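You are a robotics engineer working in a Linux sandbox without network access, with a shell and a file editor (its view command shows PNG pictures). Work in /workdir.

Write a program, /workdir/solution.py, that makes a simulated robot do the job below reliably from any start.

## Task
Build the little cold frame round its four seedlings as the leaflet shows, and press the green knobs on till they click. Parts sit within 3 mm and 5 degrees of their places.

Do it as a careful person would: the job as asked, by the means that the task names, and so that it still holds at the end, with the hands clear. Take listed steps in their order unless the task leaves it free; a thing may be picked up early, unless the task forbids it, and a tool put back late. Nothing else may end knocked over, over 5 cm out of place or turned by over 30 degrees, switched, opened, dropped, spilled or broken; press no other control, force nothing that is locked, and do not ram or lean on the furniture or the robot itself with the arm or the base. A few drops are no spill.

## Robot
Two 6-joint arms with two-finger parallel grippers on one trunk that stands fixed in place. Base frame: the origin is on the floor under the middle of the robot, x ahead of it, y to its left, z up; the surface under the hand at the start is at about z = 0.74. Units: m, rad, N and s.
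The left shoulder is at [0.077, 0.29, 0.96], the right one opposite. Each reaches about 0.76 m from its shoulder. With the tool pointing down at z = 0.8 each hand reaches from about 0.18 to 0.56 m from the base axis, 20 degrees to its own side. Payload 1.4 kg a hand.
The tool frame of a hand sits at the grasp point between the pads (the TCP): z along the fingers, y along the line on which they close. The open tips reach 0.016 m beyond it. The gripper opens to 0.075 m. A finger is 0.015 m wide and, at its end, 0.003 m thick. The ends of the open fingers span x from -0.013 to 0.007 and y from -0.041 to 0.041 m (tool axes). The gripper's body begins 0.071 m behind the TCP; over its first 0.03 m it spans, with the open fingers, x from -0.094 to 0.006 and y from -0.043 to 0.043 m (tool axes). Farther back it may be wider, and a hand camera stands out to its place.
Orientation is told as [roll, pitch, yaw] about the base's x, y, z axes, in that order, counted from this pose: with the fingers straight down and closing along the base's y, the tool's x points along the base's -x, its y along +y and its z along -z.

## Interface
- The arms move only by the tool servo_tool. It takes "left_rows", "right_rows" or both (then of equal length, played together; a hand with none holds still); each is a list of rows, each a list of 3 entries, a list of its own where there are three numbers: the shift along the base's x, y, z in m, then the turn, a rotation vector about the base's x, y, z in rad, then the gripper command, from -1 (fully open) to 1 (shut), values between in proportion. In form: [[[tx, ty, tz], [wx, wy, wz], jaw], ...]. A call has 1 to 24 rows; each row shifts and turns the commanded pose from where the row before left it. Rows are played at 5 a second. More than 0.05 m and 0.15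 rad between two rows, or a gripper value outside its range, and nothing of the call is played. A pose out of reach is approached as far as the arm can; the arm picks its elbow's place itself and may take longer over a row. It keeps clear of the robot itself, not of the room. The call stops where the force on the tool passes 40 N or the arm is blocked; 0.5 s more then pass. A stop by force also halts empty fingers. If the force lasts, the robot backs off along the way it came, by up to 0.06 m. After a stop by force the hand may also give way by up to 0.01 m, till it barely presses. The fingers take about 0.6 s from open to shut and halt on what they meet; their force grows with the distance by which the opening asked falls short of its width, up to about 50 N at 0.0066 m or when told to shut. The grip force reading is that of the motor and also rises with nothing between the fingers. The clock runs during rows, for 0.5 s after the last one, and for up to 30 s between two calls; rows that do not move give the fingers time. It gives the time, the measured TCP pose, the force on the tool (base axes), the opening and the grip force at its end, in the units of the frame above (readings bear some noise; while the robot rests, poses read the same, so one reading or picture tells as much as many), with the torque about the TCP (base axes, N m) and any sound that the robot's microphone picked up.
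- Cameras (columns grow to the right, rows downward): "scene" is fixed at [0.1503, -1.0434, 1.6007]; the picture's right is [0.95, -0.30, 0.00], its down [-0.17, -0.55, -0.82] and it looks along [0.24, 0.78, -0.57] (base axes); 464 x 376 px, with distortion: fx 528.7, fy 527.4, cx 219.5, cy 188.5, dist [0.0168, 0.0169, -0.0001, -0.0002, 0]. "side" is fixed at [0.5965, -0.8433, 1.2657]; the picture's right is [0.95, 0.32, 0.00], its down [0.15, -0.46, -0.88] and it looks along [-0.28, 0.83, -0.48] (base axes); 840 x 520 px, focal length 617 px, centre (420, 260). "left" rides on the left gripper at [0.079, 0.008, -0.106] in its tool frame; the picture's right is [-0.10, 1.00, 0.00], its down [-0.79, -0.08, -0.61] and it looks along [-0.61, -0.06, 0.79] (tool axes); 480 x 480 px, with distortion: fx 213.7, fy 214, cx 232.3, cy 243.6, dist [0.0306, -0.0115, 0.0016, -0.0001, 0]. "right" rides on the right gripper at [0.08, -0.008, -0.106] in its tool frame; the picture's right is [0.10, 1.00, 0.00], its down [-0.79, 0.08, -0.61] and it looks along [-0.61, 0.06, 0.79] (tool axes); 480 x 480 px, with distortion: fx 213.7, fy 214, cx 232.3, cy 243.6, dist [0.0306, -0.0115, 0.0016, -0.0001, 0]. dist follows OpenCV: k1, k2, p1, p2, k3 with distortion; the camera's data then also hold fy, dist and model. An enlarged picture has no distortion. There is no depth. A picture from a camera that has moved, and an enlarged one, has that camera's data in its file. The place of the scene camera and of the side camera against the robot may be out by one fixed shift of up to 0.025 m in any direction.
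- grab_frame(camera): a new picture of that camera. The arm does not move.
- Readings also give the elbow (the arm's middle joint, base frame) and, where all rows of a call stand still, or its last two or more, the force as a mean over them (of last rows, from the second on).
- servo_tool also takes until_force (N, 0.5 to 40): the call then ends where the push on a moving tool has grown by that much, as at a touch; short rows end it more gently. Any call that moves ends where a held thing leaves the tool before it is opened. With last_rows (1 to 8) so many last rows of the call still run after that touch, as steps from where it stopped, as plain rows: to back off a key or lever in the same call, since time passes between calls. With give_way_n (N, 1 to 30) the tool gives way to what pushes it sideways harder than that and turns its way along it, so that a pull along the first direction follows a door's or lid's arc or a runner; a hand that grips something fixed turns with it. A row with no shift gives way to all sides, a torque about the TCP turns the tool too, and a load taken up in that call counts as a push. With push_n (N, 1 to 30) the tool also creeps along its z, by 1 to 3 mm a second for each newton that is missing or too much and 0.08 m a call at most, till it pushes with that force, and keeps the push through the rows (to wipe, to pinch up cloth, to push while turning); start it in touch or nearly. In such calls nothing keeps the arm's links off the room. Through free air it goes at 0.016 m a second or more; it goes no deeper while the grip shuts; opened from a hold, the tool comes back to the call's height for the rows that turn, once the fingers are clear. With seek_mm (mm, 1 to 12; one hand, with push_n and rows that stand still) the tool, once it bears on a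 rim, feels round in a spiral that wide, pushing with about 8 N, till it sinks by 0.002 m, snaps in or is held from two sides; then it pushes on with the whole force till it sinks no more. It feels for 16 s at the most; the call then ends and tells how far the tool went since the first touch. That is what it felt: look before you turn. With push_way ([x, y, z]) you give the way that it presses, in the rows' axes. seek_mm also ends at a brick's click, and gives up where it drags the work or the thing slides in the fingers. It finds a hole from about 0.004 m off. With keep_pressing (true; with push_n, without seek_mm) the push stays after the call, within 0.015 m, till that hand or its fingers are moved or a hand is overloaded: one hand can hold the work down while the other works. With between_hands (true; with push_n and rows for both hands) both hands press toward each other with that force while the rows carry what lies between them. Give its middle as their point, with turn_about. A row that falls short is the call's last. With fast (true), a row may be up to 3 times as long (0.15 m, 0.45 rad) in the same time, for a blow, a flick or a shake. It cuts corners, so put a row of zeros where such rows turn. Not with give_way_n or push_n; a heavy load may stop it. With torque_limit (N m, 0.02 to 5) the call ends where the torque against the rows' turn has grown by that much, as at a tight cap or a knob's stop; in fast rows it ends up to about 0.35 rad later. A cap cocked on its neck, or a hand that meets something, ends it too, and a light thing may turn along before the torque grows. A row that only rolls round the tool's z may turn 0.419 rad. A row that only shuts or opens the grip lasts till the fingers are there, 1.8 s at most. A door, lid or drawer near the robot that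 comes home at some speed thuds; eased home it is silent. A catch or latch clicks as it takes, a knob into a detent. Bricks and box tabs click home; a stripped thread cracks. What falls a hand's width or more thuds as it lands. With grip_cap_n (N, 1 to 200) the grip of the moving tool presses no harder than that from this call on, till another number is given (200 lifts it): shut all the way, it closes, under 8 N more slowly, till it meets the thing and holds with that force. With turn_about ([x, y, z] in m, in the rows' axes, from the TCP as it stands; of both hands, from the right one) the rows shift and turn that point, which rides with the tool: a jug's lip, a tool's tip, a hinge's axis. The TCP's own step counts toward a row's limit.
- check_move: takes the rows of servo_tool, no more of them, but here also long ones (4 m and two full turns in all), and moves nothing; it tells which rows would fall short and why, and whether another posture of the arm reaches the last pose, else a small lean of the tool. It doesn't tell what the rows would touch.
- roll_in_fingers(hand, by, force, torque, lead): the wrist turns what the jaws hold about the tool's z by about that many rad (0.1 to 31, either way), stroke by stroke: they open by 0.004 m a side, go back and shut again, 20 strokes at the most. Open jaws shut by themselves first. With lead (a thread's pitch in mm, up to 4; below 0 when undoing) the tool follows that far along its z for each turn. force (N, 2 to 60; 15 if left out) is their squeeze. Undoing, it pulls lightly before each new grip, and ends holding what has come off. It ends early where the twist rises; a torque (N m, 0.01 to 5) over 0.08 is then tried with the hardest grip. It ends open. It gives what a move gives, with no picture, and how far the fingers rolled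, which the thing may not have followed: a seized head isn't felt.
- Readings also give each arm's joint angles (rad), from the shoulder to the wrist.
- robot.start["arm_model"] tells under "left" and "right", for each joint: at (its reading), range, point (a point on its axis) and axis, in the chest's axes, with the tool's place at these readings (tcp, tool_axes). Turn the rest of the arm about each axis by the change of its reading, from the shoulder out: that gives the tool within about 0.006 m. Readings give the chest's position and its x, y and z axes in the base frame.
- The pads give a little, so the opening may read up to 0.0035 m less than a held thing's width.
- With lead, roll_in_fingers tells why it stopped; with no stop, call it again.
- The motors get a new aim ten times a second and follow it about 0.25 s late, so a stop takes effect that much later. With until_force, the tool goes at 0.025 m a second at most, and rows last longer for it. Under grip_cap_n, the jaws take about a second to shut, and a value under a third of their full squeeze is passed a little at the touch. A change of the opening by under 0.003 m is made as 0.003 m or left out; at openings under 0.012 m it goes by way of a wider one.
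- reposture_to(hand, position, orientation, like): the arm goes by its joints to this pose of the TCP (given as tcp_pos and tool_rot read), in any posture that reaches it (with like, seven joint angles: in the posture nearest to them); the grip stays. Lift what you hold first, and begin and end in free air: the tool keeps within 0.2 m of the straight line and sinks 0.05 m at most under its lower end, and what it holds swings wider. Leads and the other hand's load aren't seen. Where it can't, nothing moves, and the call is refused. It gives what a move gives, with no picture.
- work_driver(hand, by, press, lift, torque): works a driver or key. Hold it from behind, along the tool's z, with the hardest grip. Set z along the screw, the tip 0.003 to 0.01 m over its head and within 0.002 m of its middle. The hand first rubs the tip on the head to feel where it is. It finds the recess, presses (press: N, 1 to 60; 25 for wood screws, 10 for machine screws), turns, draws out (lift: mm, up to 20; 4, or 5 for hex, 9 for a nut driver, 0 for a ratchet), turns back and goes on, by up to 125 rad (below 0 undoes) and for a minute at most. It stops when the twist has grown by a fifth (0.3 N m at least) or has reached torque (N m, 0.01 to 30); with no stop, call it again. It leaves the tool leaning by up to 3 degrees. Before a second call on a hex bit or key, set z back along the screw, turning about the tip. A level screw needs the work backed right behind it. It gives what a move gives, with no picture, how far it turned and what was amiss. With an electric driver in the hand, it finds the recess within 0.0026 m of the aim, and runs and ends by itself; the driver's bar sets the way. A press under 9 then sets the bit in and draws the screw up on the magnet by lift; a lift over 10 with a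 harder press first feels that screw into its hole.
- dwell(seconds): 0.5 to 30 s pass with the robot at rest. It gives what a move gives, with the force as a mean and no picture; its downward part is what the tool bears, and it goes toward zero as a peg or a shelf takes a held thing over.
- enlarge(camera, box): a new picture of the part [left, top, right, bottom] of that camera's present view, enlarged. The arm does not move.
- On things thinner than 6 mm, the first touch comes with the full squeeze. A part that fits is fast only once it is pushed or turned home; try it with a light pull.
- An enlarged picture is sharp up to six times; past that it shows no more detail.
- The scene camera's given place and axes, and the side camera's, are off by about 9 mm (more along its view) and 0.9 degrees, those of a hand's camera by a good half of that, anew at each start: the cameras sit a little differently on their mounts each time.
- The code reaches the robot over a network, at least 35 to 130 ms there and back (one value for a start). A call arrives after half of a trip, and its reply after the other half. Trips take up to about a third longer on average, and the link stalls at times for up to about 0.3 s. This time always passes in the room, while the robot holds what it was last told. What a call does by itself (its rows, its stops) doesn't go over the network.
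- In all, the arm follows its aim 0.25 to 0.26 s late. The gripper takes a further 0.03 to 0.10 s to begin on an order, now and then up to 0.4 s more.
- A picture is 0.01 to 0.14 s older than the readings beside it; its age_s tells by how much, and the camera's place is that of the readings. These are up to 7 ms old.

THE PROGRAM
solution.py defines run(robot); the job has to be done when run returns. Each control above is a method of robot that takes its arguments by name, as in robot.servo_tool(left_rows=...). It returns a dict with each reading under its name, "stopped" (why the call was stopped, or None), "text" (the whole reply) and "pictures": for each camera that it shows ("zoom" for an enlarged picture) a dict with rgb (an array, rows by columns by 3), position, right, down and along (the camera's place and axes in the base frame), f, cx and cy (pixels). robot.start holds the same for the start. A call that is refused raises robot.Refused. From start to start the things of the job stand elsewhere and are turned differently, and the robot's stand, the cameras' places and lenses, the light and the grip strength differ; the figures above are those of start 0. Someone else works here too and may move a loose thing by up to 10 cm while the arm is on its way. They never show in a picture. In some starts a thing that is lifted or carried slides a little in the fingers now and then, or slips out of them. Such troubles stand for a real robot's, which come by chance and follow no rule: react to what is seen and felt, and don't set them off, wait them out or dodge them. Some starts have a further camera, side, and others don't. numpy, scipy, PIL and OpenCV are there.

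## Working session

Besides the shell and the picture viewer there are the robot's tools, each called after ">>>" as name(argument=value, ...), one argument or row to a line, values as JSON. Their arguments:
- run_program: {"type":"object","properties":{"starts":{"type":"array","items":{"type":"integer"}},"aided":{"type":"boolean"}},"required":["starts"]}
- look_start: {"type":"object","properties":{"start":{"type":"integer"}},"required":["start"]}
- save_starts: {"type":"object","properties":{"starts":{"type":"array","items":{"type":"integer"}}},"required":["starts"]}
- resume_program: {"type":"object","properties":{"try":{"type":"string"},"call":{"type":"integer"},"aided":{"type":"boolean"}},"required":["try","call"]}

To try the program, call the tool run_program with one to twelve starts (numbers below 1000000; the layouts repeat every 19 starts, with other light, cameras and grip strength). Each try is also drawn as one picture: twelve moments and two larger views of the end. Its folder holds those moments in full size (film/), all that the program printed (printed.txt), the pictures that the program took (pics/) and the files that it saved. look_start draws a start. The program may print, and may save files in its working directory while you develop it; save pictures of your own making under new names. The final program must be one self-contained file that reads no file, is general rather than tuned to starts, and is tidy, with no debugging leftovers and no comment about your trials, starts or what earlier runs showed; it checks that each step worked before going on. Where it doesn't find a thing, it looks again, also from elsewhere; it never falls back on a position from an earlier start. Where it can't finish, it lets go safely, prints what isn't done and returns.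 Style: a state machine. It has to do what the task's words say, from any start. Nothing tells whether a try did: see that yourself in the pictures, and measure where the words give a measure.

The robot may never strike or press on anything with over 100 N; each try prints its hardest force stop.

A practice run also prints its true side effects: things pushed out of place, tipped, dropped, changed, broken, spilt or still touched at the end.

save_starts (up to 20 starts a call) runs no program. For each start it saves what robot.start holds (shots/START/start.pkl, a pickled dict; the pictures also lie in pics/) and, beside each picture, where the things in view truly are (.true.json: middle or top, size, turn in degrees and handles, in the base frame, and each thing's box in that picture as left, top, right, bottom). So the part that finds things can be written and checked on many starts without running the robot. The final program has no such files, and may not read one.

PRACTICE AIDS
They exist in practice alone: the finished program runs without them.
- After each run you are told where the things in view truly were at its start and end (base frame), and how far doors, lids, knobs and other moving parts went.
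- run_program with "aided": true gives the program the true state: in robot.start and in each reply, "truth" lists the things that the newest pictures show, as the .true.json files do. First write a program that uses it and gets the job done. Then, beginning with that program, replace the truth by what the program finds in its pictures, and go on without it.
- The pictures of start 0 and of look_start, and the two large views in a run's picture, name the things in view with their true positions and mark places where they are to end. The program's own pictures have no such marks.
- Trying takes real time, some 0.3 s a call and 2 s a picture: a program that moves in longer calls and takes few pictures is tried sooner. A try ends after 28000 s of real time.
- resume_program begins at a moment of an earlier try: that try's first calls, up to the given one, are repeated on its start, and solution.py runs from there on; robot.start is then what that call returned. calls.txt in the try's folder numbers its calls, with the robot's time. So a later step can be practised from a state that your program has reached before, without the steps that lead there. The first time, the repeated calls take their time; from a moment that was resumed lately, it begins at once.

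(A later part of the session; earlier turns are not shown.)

```bash
cd /workdir; cat src/g_job.py
```

```text
from f_plan import *

# ----------------------------------------------------------------------------
# The job, as a state machine: each state is a method that returns the next one.
# ----------------------------------------------------------------------------

SETBACKS, PRESSES = 10, 3


class Lost(Trouble):
    """A thing is not where it should be."""

    def __init__(self, thing):
        super().__init__(f'the {thing.kind} is not where it should be', thing)


def is_flat(thing):
    return thing.kind not in ('pot', 'knob', 'lid')


def grip_doubt(thing, size=1.0):
    """How a held thing may lie otherwise between the pads."""
    sway = 0.2 if is_flat(thing) else size
    return spread(2 * size, 0.25, 2 * size, sway, 2 * size, sway, about=inverse(thing.offset))


def seat_doubt(thing):
    """How a thing may stand otherwise where it has been put."""
    return spread(1, 1, 1, 1, 1, 1 * bool(thing.shape.symmetry))


def straighten(thing):
    """A flat thing lies flat between the pads: takes the rest out of its offset in the hand."""
    if is_flat(thing):
        tool = inverse(thing.offset)
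        axis = np.eye(3)[abs(tool[:3, 1]).argmax()]
        axis *= axis @ tool[:3, 1] / abs(axis @ tool[:3, 1])
        thing.offset = inverse(stepped(tool, [*-axis * (axis @ tool[:3, 3]), *np.cross(tool[:3, 1], axis)]))


def off_middle(thing, offset, grasp):
    """How far a thing at this offset in the hand lies from the middle between the pads."""
    return Thing(thing.kind, offset).mark()[1] if thing.kind == 'knob' else (offset @ grasp)[1, 3]


def foot_misses(thing, goal):
    """For the corners of the thing's foot: the way from where they would be at the goal to where they are."""
    corners = np.vstack(thing.shape.solids)
    foot = corners[corners[:, 2] < corners[:, 2].min() + 1 * MM] * ((1, 1, 1) if thing.shape.symmetry else (0, 0, 1))
    return carry(thing.pose, foot) - carry(goal, foot)


def level_miss(thing, goal):
    return norm(foot_misses(thing, goal)[:, :2]).max()


def sits_on(thing, seat):
    """Whether the thing is in its seat, turned any of the ways that look alike."""
    off, symmetry = inverse(seat.pose) @ thing.pose, thing.shape.symmetry or 1e-6
    turned = (heading(off) + symmetry / 2) % symmetry - symmetry / 2
    return norm(off[:3, 3]) < 3 * MM and np.hypot(lean(off), turned) < 5 * DEG


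def has_clicked(arm):
    return 'snap' in arm.heard or 'click' in arm.heard


class Job(Planner):
    def __init__(self, robot):
        super().__init__(robot)
        self.move, self.origin, self.goal, self.anchor = None, None, None, None
        self.troubles, self.surveys, self.surveyed, self.lost = [], 0, False, []
        self.unpressed, self.clicked = [], set()
        self.unchecked = [['pot'], ['pot', 'post'], ['lid']]

    def run(self):
        state = self.wake
        while state:
            try:
                state = state()
            except Trouble as trouble:
                self.troubles.append(trouble)
                state = self.recover if len(self.troubles) <= SETBACKS else self.give_up

    # Before the building.

    def wake(self):
        """Calibrates each arm by looking at the base from many postures."""
        self.park_both()
        sightings, tips, misfits, self.base = [], {}, np.zeros(0), None
        for arm in self.arms:
            self.find_base(arm)
            for count, _ in enumerate(self.tour(arm, self.varied_postures(arm, 7 + len(self.troubles)))):
                if arm not in tips and (seen := self.sight_fingers(arm)) is not None:
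                    tips[arm] = seen
                view = self.look(arm, self.base.corners(), 25)
                pose = self.sight_base(view)
                if pose is not None:
                    pose = pose @ turn('z', np.pi * (pose[:2, 0] @ self.base.pose[:2, 0] < 0))
                    sightings.append((arm, arm.read_joints(), inverse(view.pose) @ pose))
                if sightings and (count == 1 or count >= 6):
                    misfits = self.calibrate(sightings, tips)
            self.park(arm)
        if len(tips) < 2 or (misfits < 6).sum() < 0.8 * max(14, len(misfits)):
            raise Trouble('the arms are not calibrated')
        self.things.append(self.base)
        self.lay_out_seats()
        return self.survey

    def half_table(self, arm):
        return grid(np.arange(0.24, 0.8, 0.04), np.arange(-0.1, 0.6, 0.04) * -arm.side, [TABLE])

    def find_base(self, arm):
        middle = grid(np.arange(0.3, 0.6, 0.04), np.arange(-0.15, 0.3, 0.04), [TABLE])
        for _ in self.tour(arm, self.cover(arm, middle, 3 + len(self.troubles))):
            pose = self.sight_base(self.look(arm))
            if pose is not None:
                self.base = self.base or Thing('base', upright(pose, TABLE + BOARD * MM))
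                return
        raise Trouble('the base is not to be seen')

    def survey(self):
        """Finds whatever is not known yet, and the holders anew. Each survey looks from more places than the last."""
        self.surveys += 1
        self.park_both()
        views = []
        for arm in self.arms:
            arm.opening = 0.0
            views += [self.look(arm) for _ in self.tour(arm, self.cover(arm, self.half_table(arm), min(3 + self.surveys, 7)))]
            self.park(arm)
        for holder in [self.base] + self.racks():
            self.find_again(holder, views)
        for kind in GREENS:
            spots = Spots(kind, views)
            self.lost += [thing for thing in self.loose(kind) if thing not in self.lost and spots.votes(thing.mark()[None]) < Spots.LEAST]
        for kind in self.missing():
            self.spot(kind, views)
        if self.missing():
            raise Trouble(f'a {self.missing()[0]} is not to be seen')
        for rack in self.racks():
            if len(self.riders(rack)) > 1:
                self.check_rack(rack)
        if self.table is None:
            self.outline_table()
        for thing in list(self.lost):
            if self.seek(thing, views, [other for other in self.things if other not in self.lost]):
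                self.lost.remove(thing)
        if self.lost:
            raise Trouble(f'a {self.lost[0].kind} is not to be found')
        self.surveyed = True
        return self.choose

    # One part after another.

    def choose(self):
        self.move = None
        if not self.surveyed:
            return self.survey
        if any('pop' in arm.heard for arm in self.arms):
            self.unpressed = [seat for seat in self.seats['knob'] if seat.part]
        for arm in self.arms:
            arm.heard = ''
        kind = next((kind for kind in self.seats if self.free_seats(kind)), None)
        if self.unpressed:
            self.move = self.plan_press(self.unpressed[0])
        elif self.unchecked and not any(map(self.free_seats, self.unchecked[0])):
            return self.inspect
        elif kind:
            self.move = (self.plan_righting() or self.plan_freeing() or self.plan_slide(kind) or self.plan_clearing()
                         or self.plan_move(kind) or kind == 'knob' and self.plan_fetch())
            if not self.move:
                raise Trouble(f'no grasp gets a {kind} to its place', self.loose(kind)[0])
        return self.grasp if self.move else self.finish

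    def reach(self, arm, tool, rise):
        """Takes the hand to a height above the tool pose."""
        postures = arm.posture(shift(z=np.array([0, rise])) @ tool)[0]
        self.make_way(arm, postures)
        if not self.travel(arm, postures[1]):
            raise Trouble(f'the {arm.name} arm finds no clear way')

    def observe(self, arms, thing, freedom, holder, points, sure):
        return self.match([self.look(arm, points, 25) for arm in arms], thing, freedom, holder, sure)

    def sight(self, arms, thing, size=1.0):
        """Measures a thing that stands on the table or in its holder. Tells whether it is there."""
        return self.observe(arms, thing, size * holder_doubt(thing), thing.parent, thing.corners(), CERTAIN * (size >= 1))[0] >= FOUND

    def close_in(self):
        """Takes the open hand round the thing. A knob's lean hardly shows, so there the hand only follows its head."""
        arm, thing, grasp, _ = self.move
        planned, lift, eyes = Thing(thing.kind, standing(thing.pose)), HANDLING[thing.kind].lift, [arm]

        def tool():
            return (shift(*thing.mark() - planned.mark()) @ planned.pose if thing.kind == 'knob' else standing(thing.pose)) @ grasp

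        self.reach(arm, tool(), lift)
        if not self.sight(eyes, thing):
            eyes.append(self.other(arm))
            self.watch(eyes[1], thing.corners(), 40 * DEG, past=self.riders(self.base))
            if not self.sight(eyes, thing):
                raise Lost(thing)
            self.reach(arm, tool(), lift)
        for _ in range(3):
            arm.bring(tool(), until_force=12)
            self.sight(eyes, thing, 0.4)
            miss = norm((tool() - arm.hand.pose)[:3, 3] * (1, 1, 0.7))
            if miss < 1.8 * MM:
                return
        if miss > 6 * MM:
            raise Trouble(f'the {arm.name} hand does not get round the {thing.kind}', thing)

    def grasp(self):
        arm, thing, grasp, seat = self.move
        handling = handling_at(thing.kind, thing.pose) if seat else HANDLING[thing.kind]
        arm.opening = handling.opening + 2 * abs(off_middle(thing, inverse(grasp), grasp))
        self.close_in()
        offset = inverse(arm.hand.pose) @ thing.pose
        arm.grip(0.0, grip_cap_n=HANDLING[thing.kind].squeeze)
        self.check_hold(arm, thing)
        if seat and not isinstance(seat, Seat):
            return self.slide
        if seat in self.unpressed:
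            self.anchor = arm.hand.pose
            return self.press
        self.origin, lift = Seat(thing.kind, standing(thing.offset), thing.parent), self.lift(thing)
        thing.parent, thing.offset = arm.hand, shift(y=-off_middle(thing, offset, grasp)) @ offset
        arm.held = thing
        self.unseat(thing)
        stop = arm.glide([[0, 0, height, 0, 0, 0] for height in np.linspace(0, lift, int(lift / 0.04) + 2)[1:]])
        if stop:
            raise Trouble(f'the lift of the {thing.kind} was stopped: {stop}')
        return self.carry if seat else self.lay_down

    def lay_down(self):
        """Lays a fetched knob down in the open, and has the table surveyed for how it lies."""
        self.go_aside()
        self.let_go(*self.move[:2])
        self.lost, self.surveyed = [self.move.thing], False
        return self.choose

    def slide(self):
        arm, handle, _, goal = self.move
        holder = handle.parent or handle
        start, home = holder.pose, self.home(holder)
        self.shifts[holder] += 1
        poses = stepped(start, np.linspace(0, 1, 11)[1:, None] * step_between(start, goal.pose))
        arm.glide(step_between(arm.hand.pose, poses @ inverse(start) @ arm.hand.pose))
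        holder.offset = poses[-2]
        arm.grip(HANDLING[handle.kind].opening)
        arm.rise(HANDLING[handle.kind].lift)
        try:
            if holder is not self.base:
                self.check_rack(holder)
            elif not self.sight([arm], holder, 1.5):
                raise Lost(holder)
        finally:
            self.ways_home[holder] = inverse(holder.pose) @ home
        return self.choose

    def holds(self, arm, thing):
        """Whether the fingers are on the thing. One that is carried may have slid till they hold a narrower part of it."""
        width = HANDLING[thing.kind].width
        widest = width + (2 if self.move.seat else 7) * MM
        return max(1.5 * MM, (0.5 if arm.held else 0.8) * width - 0.5 * MM) < arm.read('width') < widest

    def check_hold(self, arm, thing):
        if not self.holds(arm, thing):
            raise Lost(thing)

    def turn_costs(self, seat, turns):
        """What it costs to bring the part to the seat as it is held, for each of the ways to turn it there."""
        arm, thing = self.move[:2]
        opening = HANDLING[thing.kind].width + 2 * RELEASE_GAP
        return rate(arm, seat.pose @ turns @ inverse(thing.offset), seat.hover, opening, self.fixtures(thing), 0.1)

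    def best_turn(self, seat):
        """How to turn the held part at the seat, or None if the arm can't bring it there."""
        handling = HANDLING[self.move.thing.kind]
        turns = turn('z', np.array(handling.turns) * 2 * np.pi / handling.grasps.shape[1])
        costs = self.turn_costs(seat, turns)
        return Node(turns[costs.argmin()], seat) if np.isfinite(costs.min()) else None

    def carry(self):
        arm, thing, _, seat = self.move
        self.check_hold(arm, thing)
        straighten(thing)
        self.observe([arm], thing, grip_doubt(thing), None, thing.corners(), FOUND)
        self.goal = self.best_turn(seat)
        if not self.goal:
            raise Trouble(f'the {thing.kind} can not be brought to its place as it is held')
        self.reach(arm, self.goal.pose @ inverse(thing.offset), seat.hover)
        if seat.parent:
            self.watch(self.other(arm), self.scene_points(), 35 * DEG)
        return self.insert

    def scene_points(self):
        """Corners of a box around the seat and the part that hangs over it."""
        thing, seat = self.move.thing, self.move.seat
        corners = np.vstack(thing.shape.solids)
        half = np.maximum(abs(corners[:, :2]).max(0) + 0.012, 0.055 if thing.kind == 'knob' else 0.04)
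        return carry(self.goal.pose, block(*half, (-0.01, seat.entry + min(corners[:, 2].max(), 0.05))))

    def measure(self, size=1.0):
        """Measures the part against its seat, with the cameras of both hands. Gives its matching share."""
        arm, thing, _, seat = self.move
        if arm.held:
            self.check_hold(arm, thing)
            straighten(thing)
        freedom = grip_doubt(thing, size) if arm.held else seat_doubt(thing)
        points = np.vstack([self.scene_points(), thing.corners()])
        sure = (CERTAIN if size >= 1 else CONFIRMED) if arm.held else 0.0
        share, holder_share = self.observe(self.arms if seat.parent else [arm], thing, freedom, seat.parent, points, sure)
        if seat.parent and holder_share < FOUND:
            raise Lost(seat.parent)
        return share

    def align(self, offset, tolerance):
        """Brings the held part to an offset from its seat."""
        arm, thing, _, seat = self.move
        for attempt in range(7):
            goal = offset @ self.goal.pose
            poised = norm((thing.pose - goal)[:3, 2]) < 3 * DEG and abs((thing.pose - goal)[2, 3]) < 2 * MM
            if poised and level_miss(thing, goal) < tolerance * (1 + 0.1 * attempt):
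                return
            arm.bring(goal @ inverse(thing.offset), until_force=10)
            self.measure(0.5)

    def height(self):
        """How far the part's foot is above its seat, at the highest."""
        return foot_misses(self.move.thing, self.goal.pose)[:, 2].max()

    def lower(self):
        """Lets the part down, at first only into the mouth of its seat. Tells whether it has gone all the way; else it is raised again.

        A part that is held up makes the soft wrist swerve, but a pane turns between the pads instead, so it is looked at.
        A hand that merely trails its command is sent on.
        """
        arm, thing, _, seat = self.move
        self.anchor, orders = arm.hand.pose, []
        home, deep = HANDLING[thing.kind].home, seat.entry > 0.05
        mouth, inside = max(seat.entry - (11 if deep else 7) * MM, -3 * MM), max(seat.entry - 2.5 * MM, 4.5 * MM)

        def sink(level, force):
            orders.append(self.height() - level)
            return arm.rise(-orders[-1], until_force=force), norm((arm.hand.pose - self.anchor)[:2, 3])

        stop, swerve = sink(mouth, 8)
        if self.height() > inside and swerve < 1.6 * MM and arm.load() < 4:
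            stop, swerve = sink(mouth, 8)
        if not (stop or deep) and 1 * MM < self.height() < inside and swerve < 3 * MM:
            sink(-3 * MM, 8)
        self.measure(0.7)
        for force in (8, 10) if deep else [10]:
            if home < self.height() < seat.entry - 3 * MM and level_miss(thing, self.goal.pose) < 4.5 * MM:
                sink(-3 * MM, force)
                self.measure(0.7)
        rests = not seat.parent and home < self.height() < 12 * MM and sink(-3 * MM, 8)[0]
        if rests or has_clicked(arm) or self.height() < home and level_miss(thing, self.goal.pose) < 9 * MM:
            return True
        arm.rise(min(sum(orders), seat.entry + 18 * MM - self.height()) + 2 * MM)
        return False

    def aim(self, attempt):
        """Where to try the seat: each time a little farther from where the cameras have it.

        A knob that meets its peg swerves the way that the fingers point, so it is aimed short.
        """
        ahead = self.move.arm.hand.pose[:2, 2] * (self.move.thing.kind == 'knob')
        aside = 0.3 * max(attempt - 1, 0) * np.array([np.cos(2.4 * attempt), np.sin(2.4 * attempt)]) - 3 * min(norm(ahead), 0.6) * ahead
        return shift(*aside * MM, self.move.seat.entry + 3 * MM)

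    def take_stock(self, anew=False):
        """Measures the held part afresh. If it is hard to see, or with anew, the other hand looks from elsewhere."""
        arm, thing, _, seat = self.move
        if anew or self.measure() < CONFIRMED:
            if seat.parent:
                self.watch(self.other(arm), self.scene_points(), 35 * DEG, anew=True)
            if self.measure() < FOUND:
                raise Trouble(f'the {thing.kind} does not lie in the hand as it should')

    def insert(self):
        """Tries the seat till the part goes in."""
        thing, seat = self.move.thing, self.move.seat
        self.take_stock()
        if 'pane' in thing.kind:
            self.align(shift(z=seat.hover), 1.5 * MM)
        for attempt in range(9):
            self.align(self.aim(attempt), 1.0 * MM if seat.parent and thing.kind != 'pot' else 1.4 * MM)
            if self.lower():
                return self.press if seat in self.seats['knob'] and not thing.leans() else self.release
            self.take_stock(anew=attempt % 3 == 2)
            if np.isinf(self.turn_costs(seat, self.goal.offset[None])):
                break
        raise Trouble(f'the {thing.kind} does not go in')

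    def press(self):
        """Pushes the knob down, harder and harder, till it clicks. One that has clicked before may stay silent."""
        arm, seat = self.move.arm, self.move.seat
        for force in (6, 11, 16, 20, 24, 27, 30, 33, 35, 35):
            if has_clicked(arm) or arm.bear(force, self.anchor):
                break
        for _ in range(5):
            if arm.load() > 3:
                arm.bear(1, self.anchor)
        if has_clicked(arm):
            self.clicked.add(seat)
            self.unpressed = [other for other in self.unpressed if other is not seat]
        elif seat in self.unpressed:
            self.unpressed.remove(seat)
            self.failures.append(self.move)
        return self.release

    def release(self):
        arm, thing, _, seat = self.move
        arm.grip(HANDLING[thing.kind].width + 2 * RELEASE_GAP)
        arm.held = None
        thing.ride(seat.parent)
        arm.rise(min(seat.hover, 0.06))
        return self.choose if seat.part is thing else self.verify

    def verify(self):
        """Checks that the part stays where it was put, from further places before it is taken to be amiss."""
        arm, thing, _, seat = self.move
        final, seen = seat in self.seats[thing.kind], False
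        for elevation in (None, 55, 35):
            if elevation:
                self.watch(arm, self.scene_points(), elevation * DEG, anew=True)
            thing.offset = seat.offset @ self.goal.offset
            seen = self.measure() >= CONFIRMED
            if seen and (not final or thing.kind == 'knob' or sits_on(thing, seat)):
                break
        else:
            raise Trouble(f'the {thing.kind} is not in its place') if seen else Lost(thing)
        if not final:
            self.put_aside.add(thing)
            return self.choose
        if thing.kind == 'knob' and seat not in self.clicked:
            self.unpressed += [seat] * PRESSES
        seat.part = thing
        if thing.kind == 'frame':
            self.top_out(seat)
        return self.choose

    def inspect(self):
        """Looks a finished step over with both hands. A part that has come out of its place is put in anew."""
        seats = [seat for kind in self.unchecked[0] for seat in self.seats[kind]]
        points = np.vstack([seats[0].parent.corners()] + [seat.part.corners()[::8] for seat in seats])
        for elevation, anew in ((45, False), (65, True)):
            for arm in self.arms:
                self.watch(arm, points, elevation * DEG, anew)
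            views = [self.look(arm, points, 25) for arm in self.arms]
            shares = [self.match(views, seat.part, seat_doubt(seat.part), seat.parent)[0] for seat in seats]
            seats = [seat for seat, share in zip(seats, shares) if share < CONFIRMED or not sits_on(seat.part, seat)]
            if not seats:
                self.unchecked.pop(0)
                return self.choose
        thing = seats[0].part
        self.unseat(thing)
        raise Lost(thing)

    # Setbacks, and the end.

    def refuge(self):
        """Where to put the held part down: as near as can be to where it came from, and not where that has failed."""
        thing = self.move.thing
        failed = [move.seat.pose for move in self.failures if move.thing is thing and move.seat]

        def effort(stop):
            return norm((stop.pose - self.origin.pose)[:3, 3]) + any(norm((stop.pose - pose)[:3, 3]) < 0.01 for pose in failed)

        return next(filter(self.best_turn, sorted([self.origin] + self.stops(thing), key=effort)[:40]), None)

    def go_aside(self):
        """Takes the held part over a free place on the table, as upright as the hand can hold it there."""
        arm, thing = self.move[:2]
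        x, y, costs = np.reshape([(*stop.pose[:2, 3], stop.cost) for stop in self.table_stops(thing)[::3]], (-1, 3)).T
        tools = hand_pose(np.c_[x, y, 0 * x], np.arctan2(y + 0.3 * arm.side, x), np.array(TILTS)[:, None] * DEG)
        tools = shift(z=TABLE - carry(tools @ thing.offset, np.vstack(thing.shape.solids))[..., 2].min(-1)) @ tools
        costs = costs + lean(tools @ thing.offset) / (5 * DEG) + rate(arm, tools, 0.04, HANDLING[thing.kind].opening, self.fixtures(thing))
        if np.isfinite(costs).any():
            self.reach(arm, tools.reshape(-1, 4, 4)[costs.argmin()], 0.04)

    def recover(self):
        """Frees the hand, putting a held part down, and has the table surveyed anew."""
        lost, self.surveyed = [self.troubles[-1].thing], False
        if not self.seats:
            return self.wake
        if self.move:
            arm, thing, _, seat = self.move
            self.failures.append(self.move)
            near_seat = seat and norm((thing.pose - seat.pose)[:2, 3]) < 0.02
            arm.grip(arm.opening)
            if arm.held and self.holds(arm, thing):
                if near_seat:
                    arm.rise(np.clip(seat.pose[2, 3] + seat.hover - thing.pose[2, 3], 0, seat.hover))
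                refuge = seat and self.refuge()
                if refuge:
                    self.move = self.move._replace(seat=refuge)
                    return self.carry
                self.go_aside()
            elif arm.held and near_seat:
                return self.release
            lost += [thing] * bool(arm.held)
            self.let_go(arm, thing)
        self.lost = [thing for thing in self.loose(*SEATS) if thing in self.lost + lost]
        return self.choose

    def let_go(self, arm, thing):
        """Opens the hand and takes it clear. A part that it still holds is first let down till it rests."""
        handling = HANDLING[thing.kind]
        if arm.held:
            if self.holds(arm, thing):
                arm.rise(TABLE - 3 * MM - thing.corners()[:, 2].min(), until_force=6)
            arm.held, thing.parent, thing.offset = None, self.origin.parent, self.origin.offset
        arm.grip(handling.opening)
        arm.rise(np.clip(0.96 - arm.hand.pose[2, 3], 0, handling.lift))

    def give_up(self):
        print(f'Stopped, since {self.troubles[-1]}.')
        if self.move:
            self.let_go(*self.move[:2])
        return self.finish

    def finish(self):
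        """Takes the hands clear, and tells what is left to do."""
        self.park_both()
        left = [f'{len(self.free_seats(kind))} x {kind}' for kind in self.seats if self.free_seats(kind)]
        if self.unpressed or any(seat.part and seat not in self.clicked for seat in self.seats.get('knob', [])):
            left.append('a knob may be loose')
        if left or not self.seats:
            print(f'Not done: {", ".join(left) or "all of it"}.')
        return None


def run(robot):
    Job(robot).run()
```

```bash
cd /workdir; cat src/e_bench.py
```

```text
from d_arm import *

# ----------------------------------------------------------------------------
# The bench: both arms, the things on the table, and ways to look at them.
# ----------------------------------------------------------------------------

PARKED = np.array([-0.5, 0.0, 1.55, 1.4, np.pi / 2, -0.5])
UNSEEN = Thing('unseen', np.eye(4), shape=Shape([
    block((170, 900), 800, (740, 890)),
    np.vstack([block((520, 900), 800, [740] * 2), block((670, 900), 800, [1000] * 2)])], spacing=400))
FINGER_TIPS = np.array([[0.004, OPEN / 2, 0.012], [0.004, -OPEN / 2, 0.012]])
FOUND, CONFIRMED, PLAIN, CERTAIN = 0.3, 0.45, 0.55, 0.7
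ATTITUDES = np.array([turn('z', yaw) @ turn('y', tilt) for tilt in np.arange(0, 181, 20) * DEG
                      for yaw in np.linspace(0, 2 * np.pi, int(16 * np.sin(tilt)) + 2)[1:]])
MARKS = ('base', 'post', 'frame', 'knob', 'post rack', 'pane rack')
SLIDE_DOUBT = spread(2, 2, yaw=0.7)

# For each kind that stands on the table: how many there are, and the least score of a match.
STOCK = {'leaflet': (1, 0.6), 'frame': (1, 0.7), 'post rack': (1, 0.55), 'pane rack': (1, 0.5),
         'lid': (2, 0.72), 'pot': (4, 0.55), 'knob': (4, 0.3)}


def holder_doubt(thing):
    """How a thing may stand otherwise in its holder, on the table, or where it has fallen."""
    if thing.leans():
        sway = 7 if thing.kind == 'knob' else 2
        return spread(4, 4, 1, sway, sway, 5, about=inverse(thing.pose) @ shift(*thing.middle()))
    if thing.parent is None:
        return spread(4, 4, 0.5, 0.2, 0.2, 3 * bool(thing.shape.symmetry))
    return spread(2.5, 0.4, 0.3, 2, 0.2, 0.4) if 'pane' in thing.kind else spread(0.7, 0.7, 0.4, 0.4, 0.4, 1.5)


def jumps(node, hand=None):
    """The node's offset, and others farther away than a fit reaches: across the table, or between a hand's pads."""
    steps = np.vstack([np.zeros(3), ring(0.01, 0, count=6), ring(0.02, 0, count=6)])
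    plane = turn('z', heading((hand or node).pose)) @ turn('x', 90 * DEG * bool(hand))
    shifted = node.offset @ shift(*(carry(plane, steps) @ node.pose[:3, :3]).T)
    return [*shifted, *turn('y', np.array(either_way(8, 16, 25, 34, 43)[1:] if hand else []) * DEG) @ node.offset]


class Trouble(Exception):
    """A step did not work. It may name a thing whose place is then in doubt."""

    def __init__(self, reason, thing=None):
        super().__init__(reason)
        self.thing = thing


class Bench:
    def __init__(self, robot):
        self.arms = [Arm(robot, 'left'), Arm(robot, 'right')]
        self.things = []
        self.base, self.table = None, None
        self.grooves = collections.defaultdict(float)

    def all(self, kind):
        return [thing for thing in self.things if thing.kind == kind]

    def racks(self):
        return self.all('post rack') + self.all('pane rack')

    def missing(self):
        return [kind for kind, (count, _) in STOCK.items() if len(self.all(kind)) < count]

    def riders(self, node):
        return [thing for thing in self.things if thing.rides_on(node)]

    def other(self, arm):
        return self.arms[arm is self.arms[0]]

    def obstacles(self, arm):
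        unseen = [] if self.all('leaflet') and len(self.racks()) == 2 else [UNSEEN]
        return [thing for thing in self.things if thing is not arm.held] + [STAND] + unseen + self.other(arm).parts()

    # Getting about.

    def travel(self, arm, joints):
        """Takes the arm to the posture. Tells whether there is a way.

        Where there is none, or the robot holds the arm back, the other arm makes room if it can.
        """
        for _ in range(2):
            legs = arm.route(joints, self.obstacles(arm))
            stop = legs and arm.swing(legs)
            if stop:
                raise Trouble(f'the {arm.name} arm was stopped on its way: {stop}')
            if legs and norm((arm.hand.pose - arm.frames(joints)[3])[:3, 3]) < 0.025 or not self.park(self.other(arm)):
                break
        return bool(legs)

    def park(self, arm):
        """Takes an arm that holds nothing out of the way, if it can. Tells whether it moved."""
        legs = not arm.held and abs(arm.joints - PARKED).max() > 0.15 and arm.route(PARKED, self.obstacles(arm))
        return bool(legs) and not arm.swing(legs)

    def park_both(self):
        """The first arm gets a second turn, as the other one may have been in its way."""
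        for arm in self.arms + self.arms[:1]:
            self.park(arm)

    def make_way(self, arm, postures):
        if arm.room(postures, self.other(arm).parts(), table=False).min() < 0.039:
            self.park(self.other(arm))

    def tour(self, arm, postures):
        """Takes the arm to each of the postures that it can get to, always to the nearest one next."""
        left = list(postures)
        while left:
            if self.travel(arm, left.pop(int(np.argmin(norm(np.array(left) - arm.joints))))):
                yield

    # Looking.

    def look(self, arm, points=None, margin=12):
        """A view from the arm's camera, enlarged to the points."""
        parts = arm.parts()[:3] + self.other(arm).parts()
        screens = [carry(part.pose, solid) for part in parts for solid in part.shape.solids[:2 if part is parts[2] else None]]
        view = View(arm.snap(points, margin), arm.mount, arm.hand, screens, arm.table_colour)
        if points is None and arm.table_colour is None:
            view.measure_table()
            arm.table_colour = view.table_colour
        return view

    def clear_ones(self, arm, postures, costs, points=None):
        """The postures in which the arm has room, and from which the other arm leaves the points in view; the cheapest first."""
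        order = np.argsort(costs)[:np.isfinite(costs).sum()]
        screens = [] if points is None else self.other(arm).parts()[2:]
        for first in range(0, min(len(order), 1500), 20):
            batch = order[first:first + 20]
            apart = arm.room(postures[batch], self.other(arm).parts(), table=False) > 0.035
            for k in batch[apart & (arm.room(postures[batch], self.obstacles(arm)) > 0.025)]:
                eye = arm.cameras(postures[k])[:3, 3]
                if sum(screen.hides(points, eye).mean() for screen in screens) < 0.15:
                    yield k

    def first_clear(self, arm, postures, costs):
        for k in self.clear_ones(arm, postures, costs):
            return k
        raise Trouble(f'the {arm.name} arm finds no place to look from')

    def cover(self, arm, points, count):
        """Postures that together show the points from near by, each from several places."""
        postures = arm.postures[arm.frames(arm.postures)[3][:, 2, 3] > 0.98]
        shown, distance = arm.in_sight(postures, points)
        eyes, chosen = arm.cameras(postures)[:, :3, 3], []
        steepness = (eyes[:, 2:] - points[:, 2]) / distance
        worth, need = shown * ramp(distance, 0.8, 0.5) * ramp(steepness, 0.45, 0.8), np.ones(len(points))
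        for _ in range(count):
            fresh = np.all([norm(eyes - eyes[k]) > 0.1 for k in chosen], axis=0)
            chosen.append(self.first_clear(arm, postures, -(worth @ need) * fresh))
            need *= 1 - 0.6 * worth[chosen[-1]]
        return postures[chosen]

    def watch(self, arm, points, elevation, anew=False, past=()):
        """Takes the arm to where it sees the points well, past some things, if it can; with anew, from another direction than now.

        A part in the other hand is watched obliquely to that hand's own view, and past its fingers.
        """
        postures, other = np.vstack([arm.joints, arm.postures]), self.other(arm)
        shown, distance = arm.in_sight(postures, points)
        eyes = arm.cameras(postures)[:, :3, 3]
        sights = unit(eyes - points.mean(0))
        costs = 20 * (1 - shown.mean(1)) + distance.mean(1).clip(0.22, None) / 0.08 + 0.3 * norm(postures - arm.joints)
        costs += ((np.arcsin(sights[:, 2]) - elevation) / (15 * DEG)) ** 2 + 8 * anew * (norm(sights - sights[0]) < 25 * DEG)
        costs += sum(10 * thing.hides(eyes, points.mean(0)) for thing in past)
        costs[0] -= 1.0
        if other.held:
            own_sight = other.cameras(other.joints)[:2, 3] - points.mean(0)[:2]
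            costs += 10 * (abs(unit(sights[:, :2]) @ unit(own_sight)) - 0.4) ** 2
            hidden, fingers = np.ones(len(costs)), other.parts()[:2]
            for k in np.argsort(costs)[:300]:
                eye = eyes[k] + other.held.middle() - points.mean(0)
                places = carry(other.held.pose, edges_toward(other.held, eye)[:, :3])
                hidden[k] = sum(finger.hides(places, eye).mean() for finger in fingers)
            costs += 10 * hidden
        for k in itertools.islice(self.clear_ones(arm, postures, costs, points), 4):
            if k == 0 or self.travel(arm, postures[k]):
                return

    def nearer_arm(self, point):
        return self.arms[int(point[1] < 0)]

    def match(self, views, thing, freedom, holder, sure=0.0):
        """Fits the thing, and the holder with what is fixed to it, to the views. Gives the two matching shares.

        Where a share is less than sure, it tries farther around. A round part has to match far better there, as its lean hardly shows.
        """
        marks = [other for other in self.things if holder and other.rides_on(holder) and other is not thing and other.kind in MARKS]
        hand = thing.parent if thing.parent is not holder else None
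        freedoms = {holder: SLIDE_DOUBT} if holder else {}
        freedoms.update({view.parent: view.parent.doubt for view in views if marks or not hand})
        task = {**freedoms, thing: freedom}, [thing] + marks, views, self.things
        known, holder_known = thing.offset, holder and holder.offset
        shares = fit(*task)
        if min(shares[0], max(shares[1:], default=1)) < sure:
            node = thing if hand else holder or thing
            shares = best_fit(node, jumps(node, hand), *task, max(0.04 if thing.shape.symmetry else 0.18, CONFIRMED - shares[0]))
        share, holder_share = shares[0], max(shares[1:], default=0)
        if holder and max(share, holder_share) < FOUND:
            holder.offset = holder_known
        if share < FOUND:
            thing.offset = known
        elif thing.kind == 'post' and not hand and self.face_post(thing, views):
            raise Trouble('the grooves of a post face another way than they seemed to')
        return share, holder_share

    # Calibration.

    def sight_fingers(self, arm):
        """Where the tips of the open fingers are in the camera's frame, or None."""
        arm.grip(OPEN)
        picture = arm.snap(carry(arm.hand.pose, block((-10, 7), 42, (-15, 16)) * MM), 20)
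        fingers = [Thing('finger', pose, arm.hand, FINGER_EDGES) for pose in finger_poses(OPEN)]
        for depth in (0, 10, -10, 20, -20):
            view = View(picture, arm.mount @ shift(z=depth * MM), arm.hand)
            for size in (1.0, 0.3):
                shares = fit({view: size * spread(4, 4, 4, 0.5, 0.5, 0.5)}, fingers, [view])
            if shares.min() > 0.55:
                return carry(inverse(view.offset), FINGER_TIPS)
        return None

    def sight_base(self, view):
        """The base's pose as a view from an arm that is not yet calibrated has it, or None."""
        found = search(SHAPES['base'], [view], level=TABLE + BOARD * MM, count=1)[0][0]
        for yaw in (0, 90, 12, -12, 45, -45):
            base = Thing('base', found @ turn('z', yaw * DEG))
            ray = unit((inverse(base.pose) @ view.pose)[:3, 3])
            if fit({base: np.c_[spread(8, 8, 8, 3, 3, 4), np.r_[0.03 * ray, 0, 0, 0]]}, [base], [view]) > 0.75:
                fit({base: spread(5, 5, 5, 2, 2, 2)}, [base], [view])
                return base.pose
        return None

    def varied_postures(self, arm, count):
        """Postures that show the whole base and differ as much as they can."""
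        shown, distance = arm.in_sight(arm.postures, self.base.corners())
        steep = arm.cameras(arm.postures)[:, 2, 3] - TABLE > 0.55 * distance.mean(1)
        postures = arm.postures[shown.all(1) & steep & (distance.mean(1) < 0.5)]
        apart, chosen = norm(postures - postures.mean(0)), []
        for _ in range(count):
            chosen.append(postures[self.first_clear(arm, postures, -apart)])
            apart = np.min([norm((postures - joints) * (2, 2, 2, 2, 2, 0.7)) for joints in chosen], axis=0)
        return chosen

    def calibrate(self, sightings, tips):
        """Finds the arms' errors and the base's place. Gives the misfit of each sighting.

        sightings: (arm, read joints, the base in the camera), arm after arm; tips: for each arm, its finger tips in the camera.
        The readings are taken to be nearly right in the posture in which an arm began.
        """
        owners, joints, bases = map(np.array, zip(*sightings))

        def unpack(values):
            errors = dict(zip(self.arms, values[3:].reshape(2, -1) * ERROR_SIZES))
            return shift(*values[:2], TABLE + BOARD * MM) @ turn('z', values[2]), errors

        def misfits(values):
            base, errors = unpack(values)
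            cameras = np.concatenate([arm.tool_at(joints[owners == arm], errors[arm]) @ arm.mount_at(errors[arm]) for arm in self.arms])
            of_base = untwist(inverse(base) @ cameras @ bases) / ([0.8 * MM] * 3 + [0.15 * DEG] * 3)
            of_tips = [(carry(arm.mount_at(errors[arm]), seen) - FINGER_TIPS) / (0.2 * MM) for arm, seen in tips.items()]
            at_first = [(arm.tool_at(arm.first_joints, errors[arm]) - chain(arm.side, arm.first_joints)[3])[:3, 3] / (0.004, 0.007, 0.0015)
                        for arm in self.arms]
            return np.r_[of_base.ravel(), np.ravel(of_tips), np.ravel(at_first), values[3:]]

        start = np.r_[self.base.pose[:2, 3], heading(self.base.pose), np.ravel([arm.errors / ERROR_SIZES for arm in self.arms])]
        solution = least_squares(misfits, start, loss='soft_l1', f_scale=2.5, x_scale='jac')
        self.base.offset, errors = unpack(solution.x)
        for arm in self.arms:
            arm.errors = errors[arm]
            arm.renew_hand()
        return norm(solution.fun[:6 * len(sightings)].reshape(-1, 6))

    # Finding things.

    def spot(self, kind, views):
        """Adds the things of the kind that the views show and that are missing from the known ones."""
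        count, least = STOCK[kind]
        for pose, score in search(SHAPES[kind], views, count=count + 2):
            known = self.all(kind)
            if score > least and len(known) < count and all(norm((pose - thing.pose)[:2, 3]) > 0.025 for thing in known):
                thing = Thing(kind, pose)
                fit({thing: spread(6, 6, yaw=4 * bool(thing.shape.symmetry))}, [thing], views, self.things)
                self.things.append(thing)
                if 'rack' in kind:
                    self.fill_rack(thing)

    def face_post(self, post, views):
        """Turns the post so that its grooves are where the views so far show them. Gives the quarter turns."""
        signs = self.grooves[post] + sum(groove_signs(post, view, self.things) for view in views)
        quarters = int(np.argmax(signs + np.roll(signs, -1)))
        post.offset = post.offset @ turn('z', quarters * 90 * DEG)
        self.grooves[post] = np.roll(signs, -quarters)
        return quarters

    def faces_known(self, post):
        return (self.grooves[post][:2] - self.grooves[post][2:]).min() > 0.8

    def find_again(self, holder, views):
        """Moves the base or a rack to where the views show it."""
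        known = holder.offset
        found = [pose @ turn('z', np.pi * (pose[:2, 0] @ known[:2, 0] < 0)) for pose, _ in search(holder.shape, views, known[2, 3], 3)]
        best_fit(holder, [known] + found, {holder: spread(6, 6, yaw=4)}, [holder], views, self.things, 0.1)

    def outline_table(self):
        """The table reaches at least as far as the things that stand on it."""
        corners = np.vstack([thing.corners() for thing in self.things])
        self.table = ConvexHull(corners[corners[:, 2] < TABLE + 5 * MM, :2]).equations

    def on_table(self, poses, margin=-0.015):
        return (poses[..., :2, 3] @ self.table[:, :2].T + self.table[:, 2]).max(-1) < margin

    def close_views(self, points):
        arm, views = self.nearer_arm(points.mean(0)), []
        for elevation, anew in ((80, False), (45, True)):
            self.watch(arm, points, elevation * DEG, anew, self.riders(self.base))
            views.append(self.look(arm, points, 25))
        return views

    def green_guesses(self, thing, views, others):
        """Near views and poses for a lost pot or knob: every attitude, with its green where no other thing explains it."""
        spots = Spots(thing.kind, views, others)
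        for _ in range(3):
            place, votes = spots.take_best()
            if votes > Spots.LEAST:
                near = self.close_views(place + block(*[thing.shape.radius + 0.03] * 2, 0.02))
                place = Spots(thing.kind, views + near * 3, others).take_best(np.c_[place - 0.05, place + 0.05])[0]
                poses = shift(*place) @ ATTITUDES @ shift(*-Thing(thing.kind, STANDING).mark())
                heights = clearance([Thing(thing.kind, poses)], [])
                if Spots(thing.kind, near).votes(place[None]) > Spots.LEAST:
                    yield near, poses[heights > min(heights.max(), 0) - 0.015]

    def pale_guesses(self, thing, views, others):
        """Near views and poses for a lost part: where it seems to rest on the table, a board or the walls, and tipped from there."""
        levels = TABLE + np.array([0, BOARD, BOARD + POST_HEIGHT + FRAME_HEIGHT]) * MM
        found = [Thing(thing.kind, pose) for rest in RESTS.get(thing.kind, []) for level in levels
                 for pose, score in search(thing.shape, views, level, 10, rest) if score > FOUND and self.on_table(pose, 0.11)]
        found = [guess for guess in found if clearance([guess], others, table=False)[0] > -4 * MM]
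        found.sort(key=lambda guess: -fit({guess: holder_doubt(guess)}, [guess], views, others)[0])
        roll, pitch = grid((0, -12, 12, -25, 25), (0, -12, 12, -25, 25)).T * DEG
        for guess in found[:4]:
            middle = shift(*guess.middle())
            near = self.close_views(guess.middle() + block(*[thing.shape.radius] * 2, 0.02))
            yield near, middle @ turn('x', roll) @ turn('y', pitch) @ inverse(middle) @ guess.pose

    def examine(self, thing, views, poses):
        """Finds out how a part stands or lies, beginning at each of the poses. Tells whether it is there."""
        freedom, thing.parent = spread(6, 6, 6, 8, 8, 8 * bool(thing.shape.symmetry), about=shift(*thing.shape.centre)), None
        best_fit(thing, poses, {thing: freedom, **{view.parent: view.parent.doubt for view in views}}, [thing], views, self.things)
        if (abs(carry(inverse(self.base.pose), thing.middle()[None])[0, :2]) < self.base.shape.skin.max(0)[:2]).all():
            thing.ride(self.base)
        if thing.kind == 'post':
            ends = thing.offset @ [np.eye(4), shift(z=POST_HEIGHT * MM) @ DOWN @ turn('z', 90 * DEG)]
            best_fit(thing, ends, {thing: 0.3 * freedom}, [thing], views, self.things)
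            self.grooves.pop(thing, None)
            self.face_post(thing, views)
        if self.match(views, thing, 0.3 * freedom, thing.parent)[0] < (CONFIRMED if thing.kind in GREENS else PLAIN):
            return False
        if not thing.parent and thing.corners()[:, 2].min() < TABLE + 6 * MM:
            thing.offset = thing.pose if lean(thing.pose) > 4 * DEG else upright(thing.pose, TABLE)
            thing.offset = shift(z=TABLE - thing.corners()[:, 2].min()) @ thing.pose
        return True

    def seek(self, thing, views, others):
        """Looks for a lost part in its holder, and then all over the table. Tells whether it is found."""
        last = thing.offset, thing.parent
        if thing.parent and self.match(self.close_views(thing.corners()), thing, holder_doubt(thing), thing.parent, CERTAIN)[0] > CONFIRMED:
            return True
        guesses = self.green_guesses if thing.kind in GREENS else self.pale_guesses
        if any(self.examine(thing, *guess) for guess in guesses(thing, views, others)):
            return True
        thing.offset, thing.parent = last
        return False

    def fill_rack(self, rack):
        if rack.kind == 'post rack':
            self.things += [Thing('post', shift(0, y * MM, BOARD * MM), rack) for y in POST_HOLES]
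        else:
            self.things += [Thing('long pane' if y > 0 else 'short pane', shift(0, y * MM, SLOT_FLOOR * MM), rack) for y in PANE_SLOTS]

    def check_rack(self, rack):
        """Measures a rack and its parts from near by, from further places where a view leaves doubts."""
        parts = [thing for thing in self.riders(rack) if thing is not rack]
        posts = [part for part in parts if part.kind == 'post']
        points = np.vstack([part.corners() for part in parts + [rack]])
        arm = self.nearer_arm(points.mean(0))
        for elevation in (60, 80, 45):
            self.watch(arm, points[::max(1, len(points) // 30)], elevation * DEG)
            views = [self.look(arm, points, 30)]
            for size in (2.0, 0.5):
                shares = list(fit({rack: size * spread(4, 4, 0.5, yaw=2)}, [rack], views, self.things))
            shares += [fit({part: holder_doubt(part)}, [part], views, self.things)[0] for part in parts]
            for post in posts:
                self.face_post(post, views)
            if min(shares) > FOUND and all(map(self.faces_known, posts)):
                return
```

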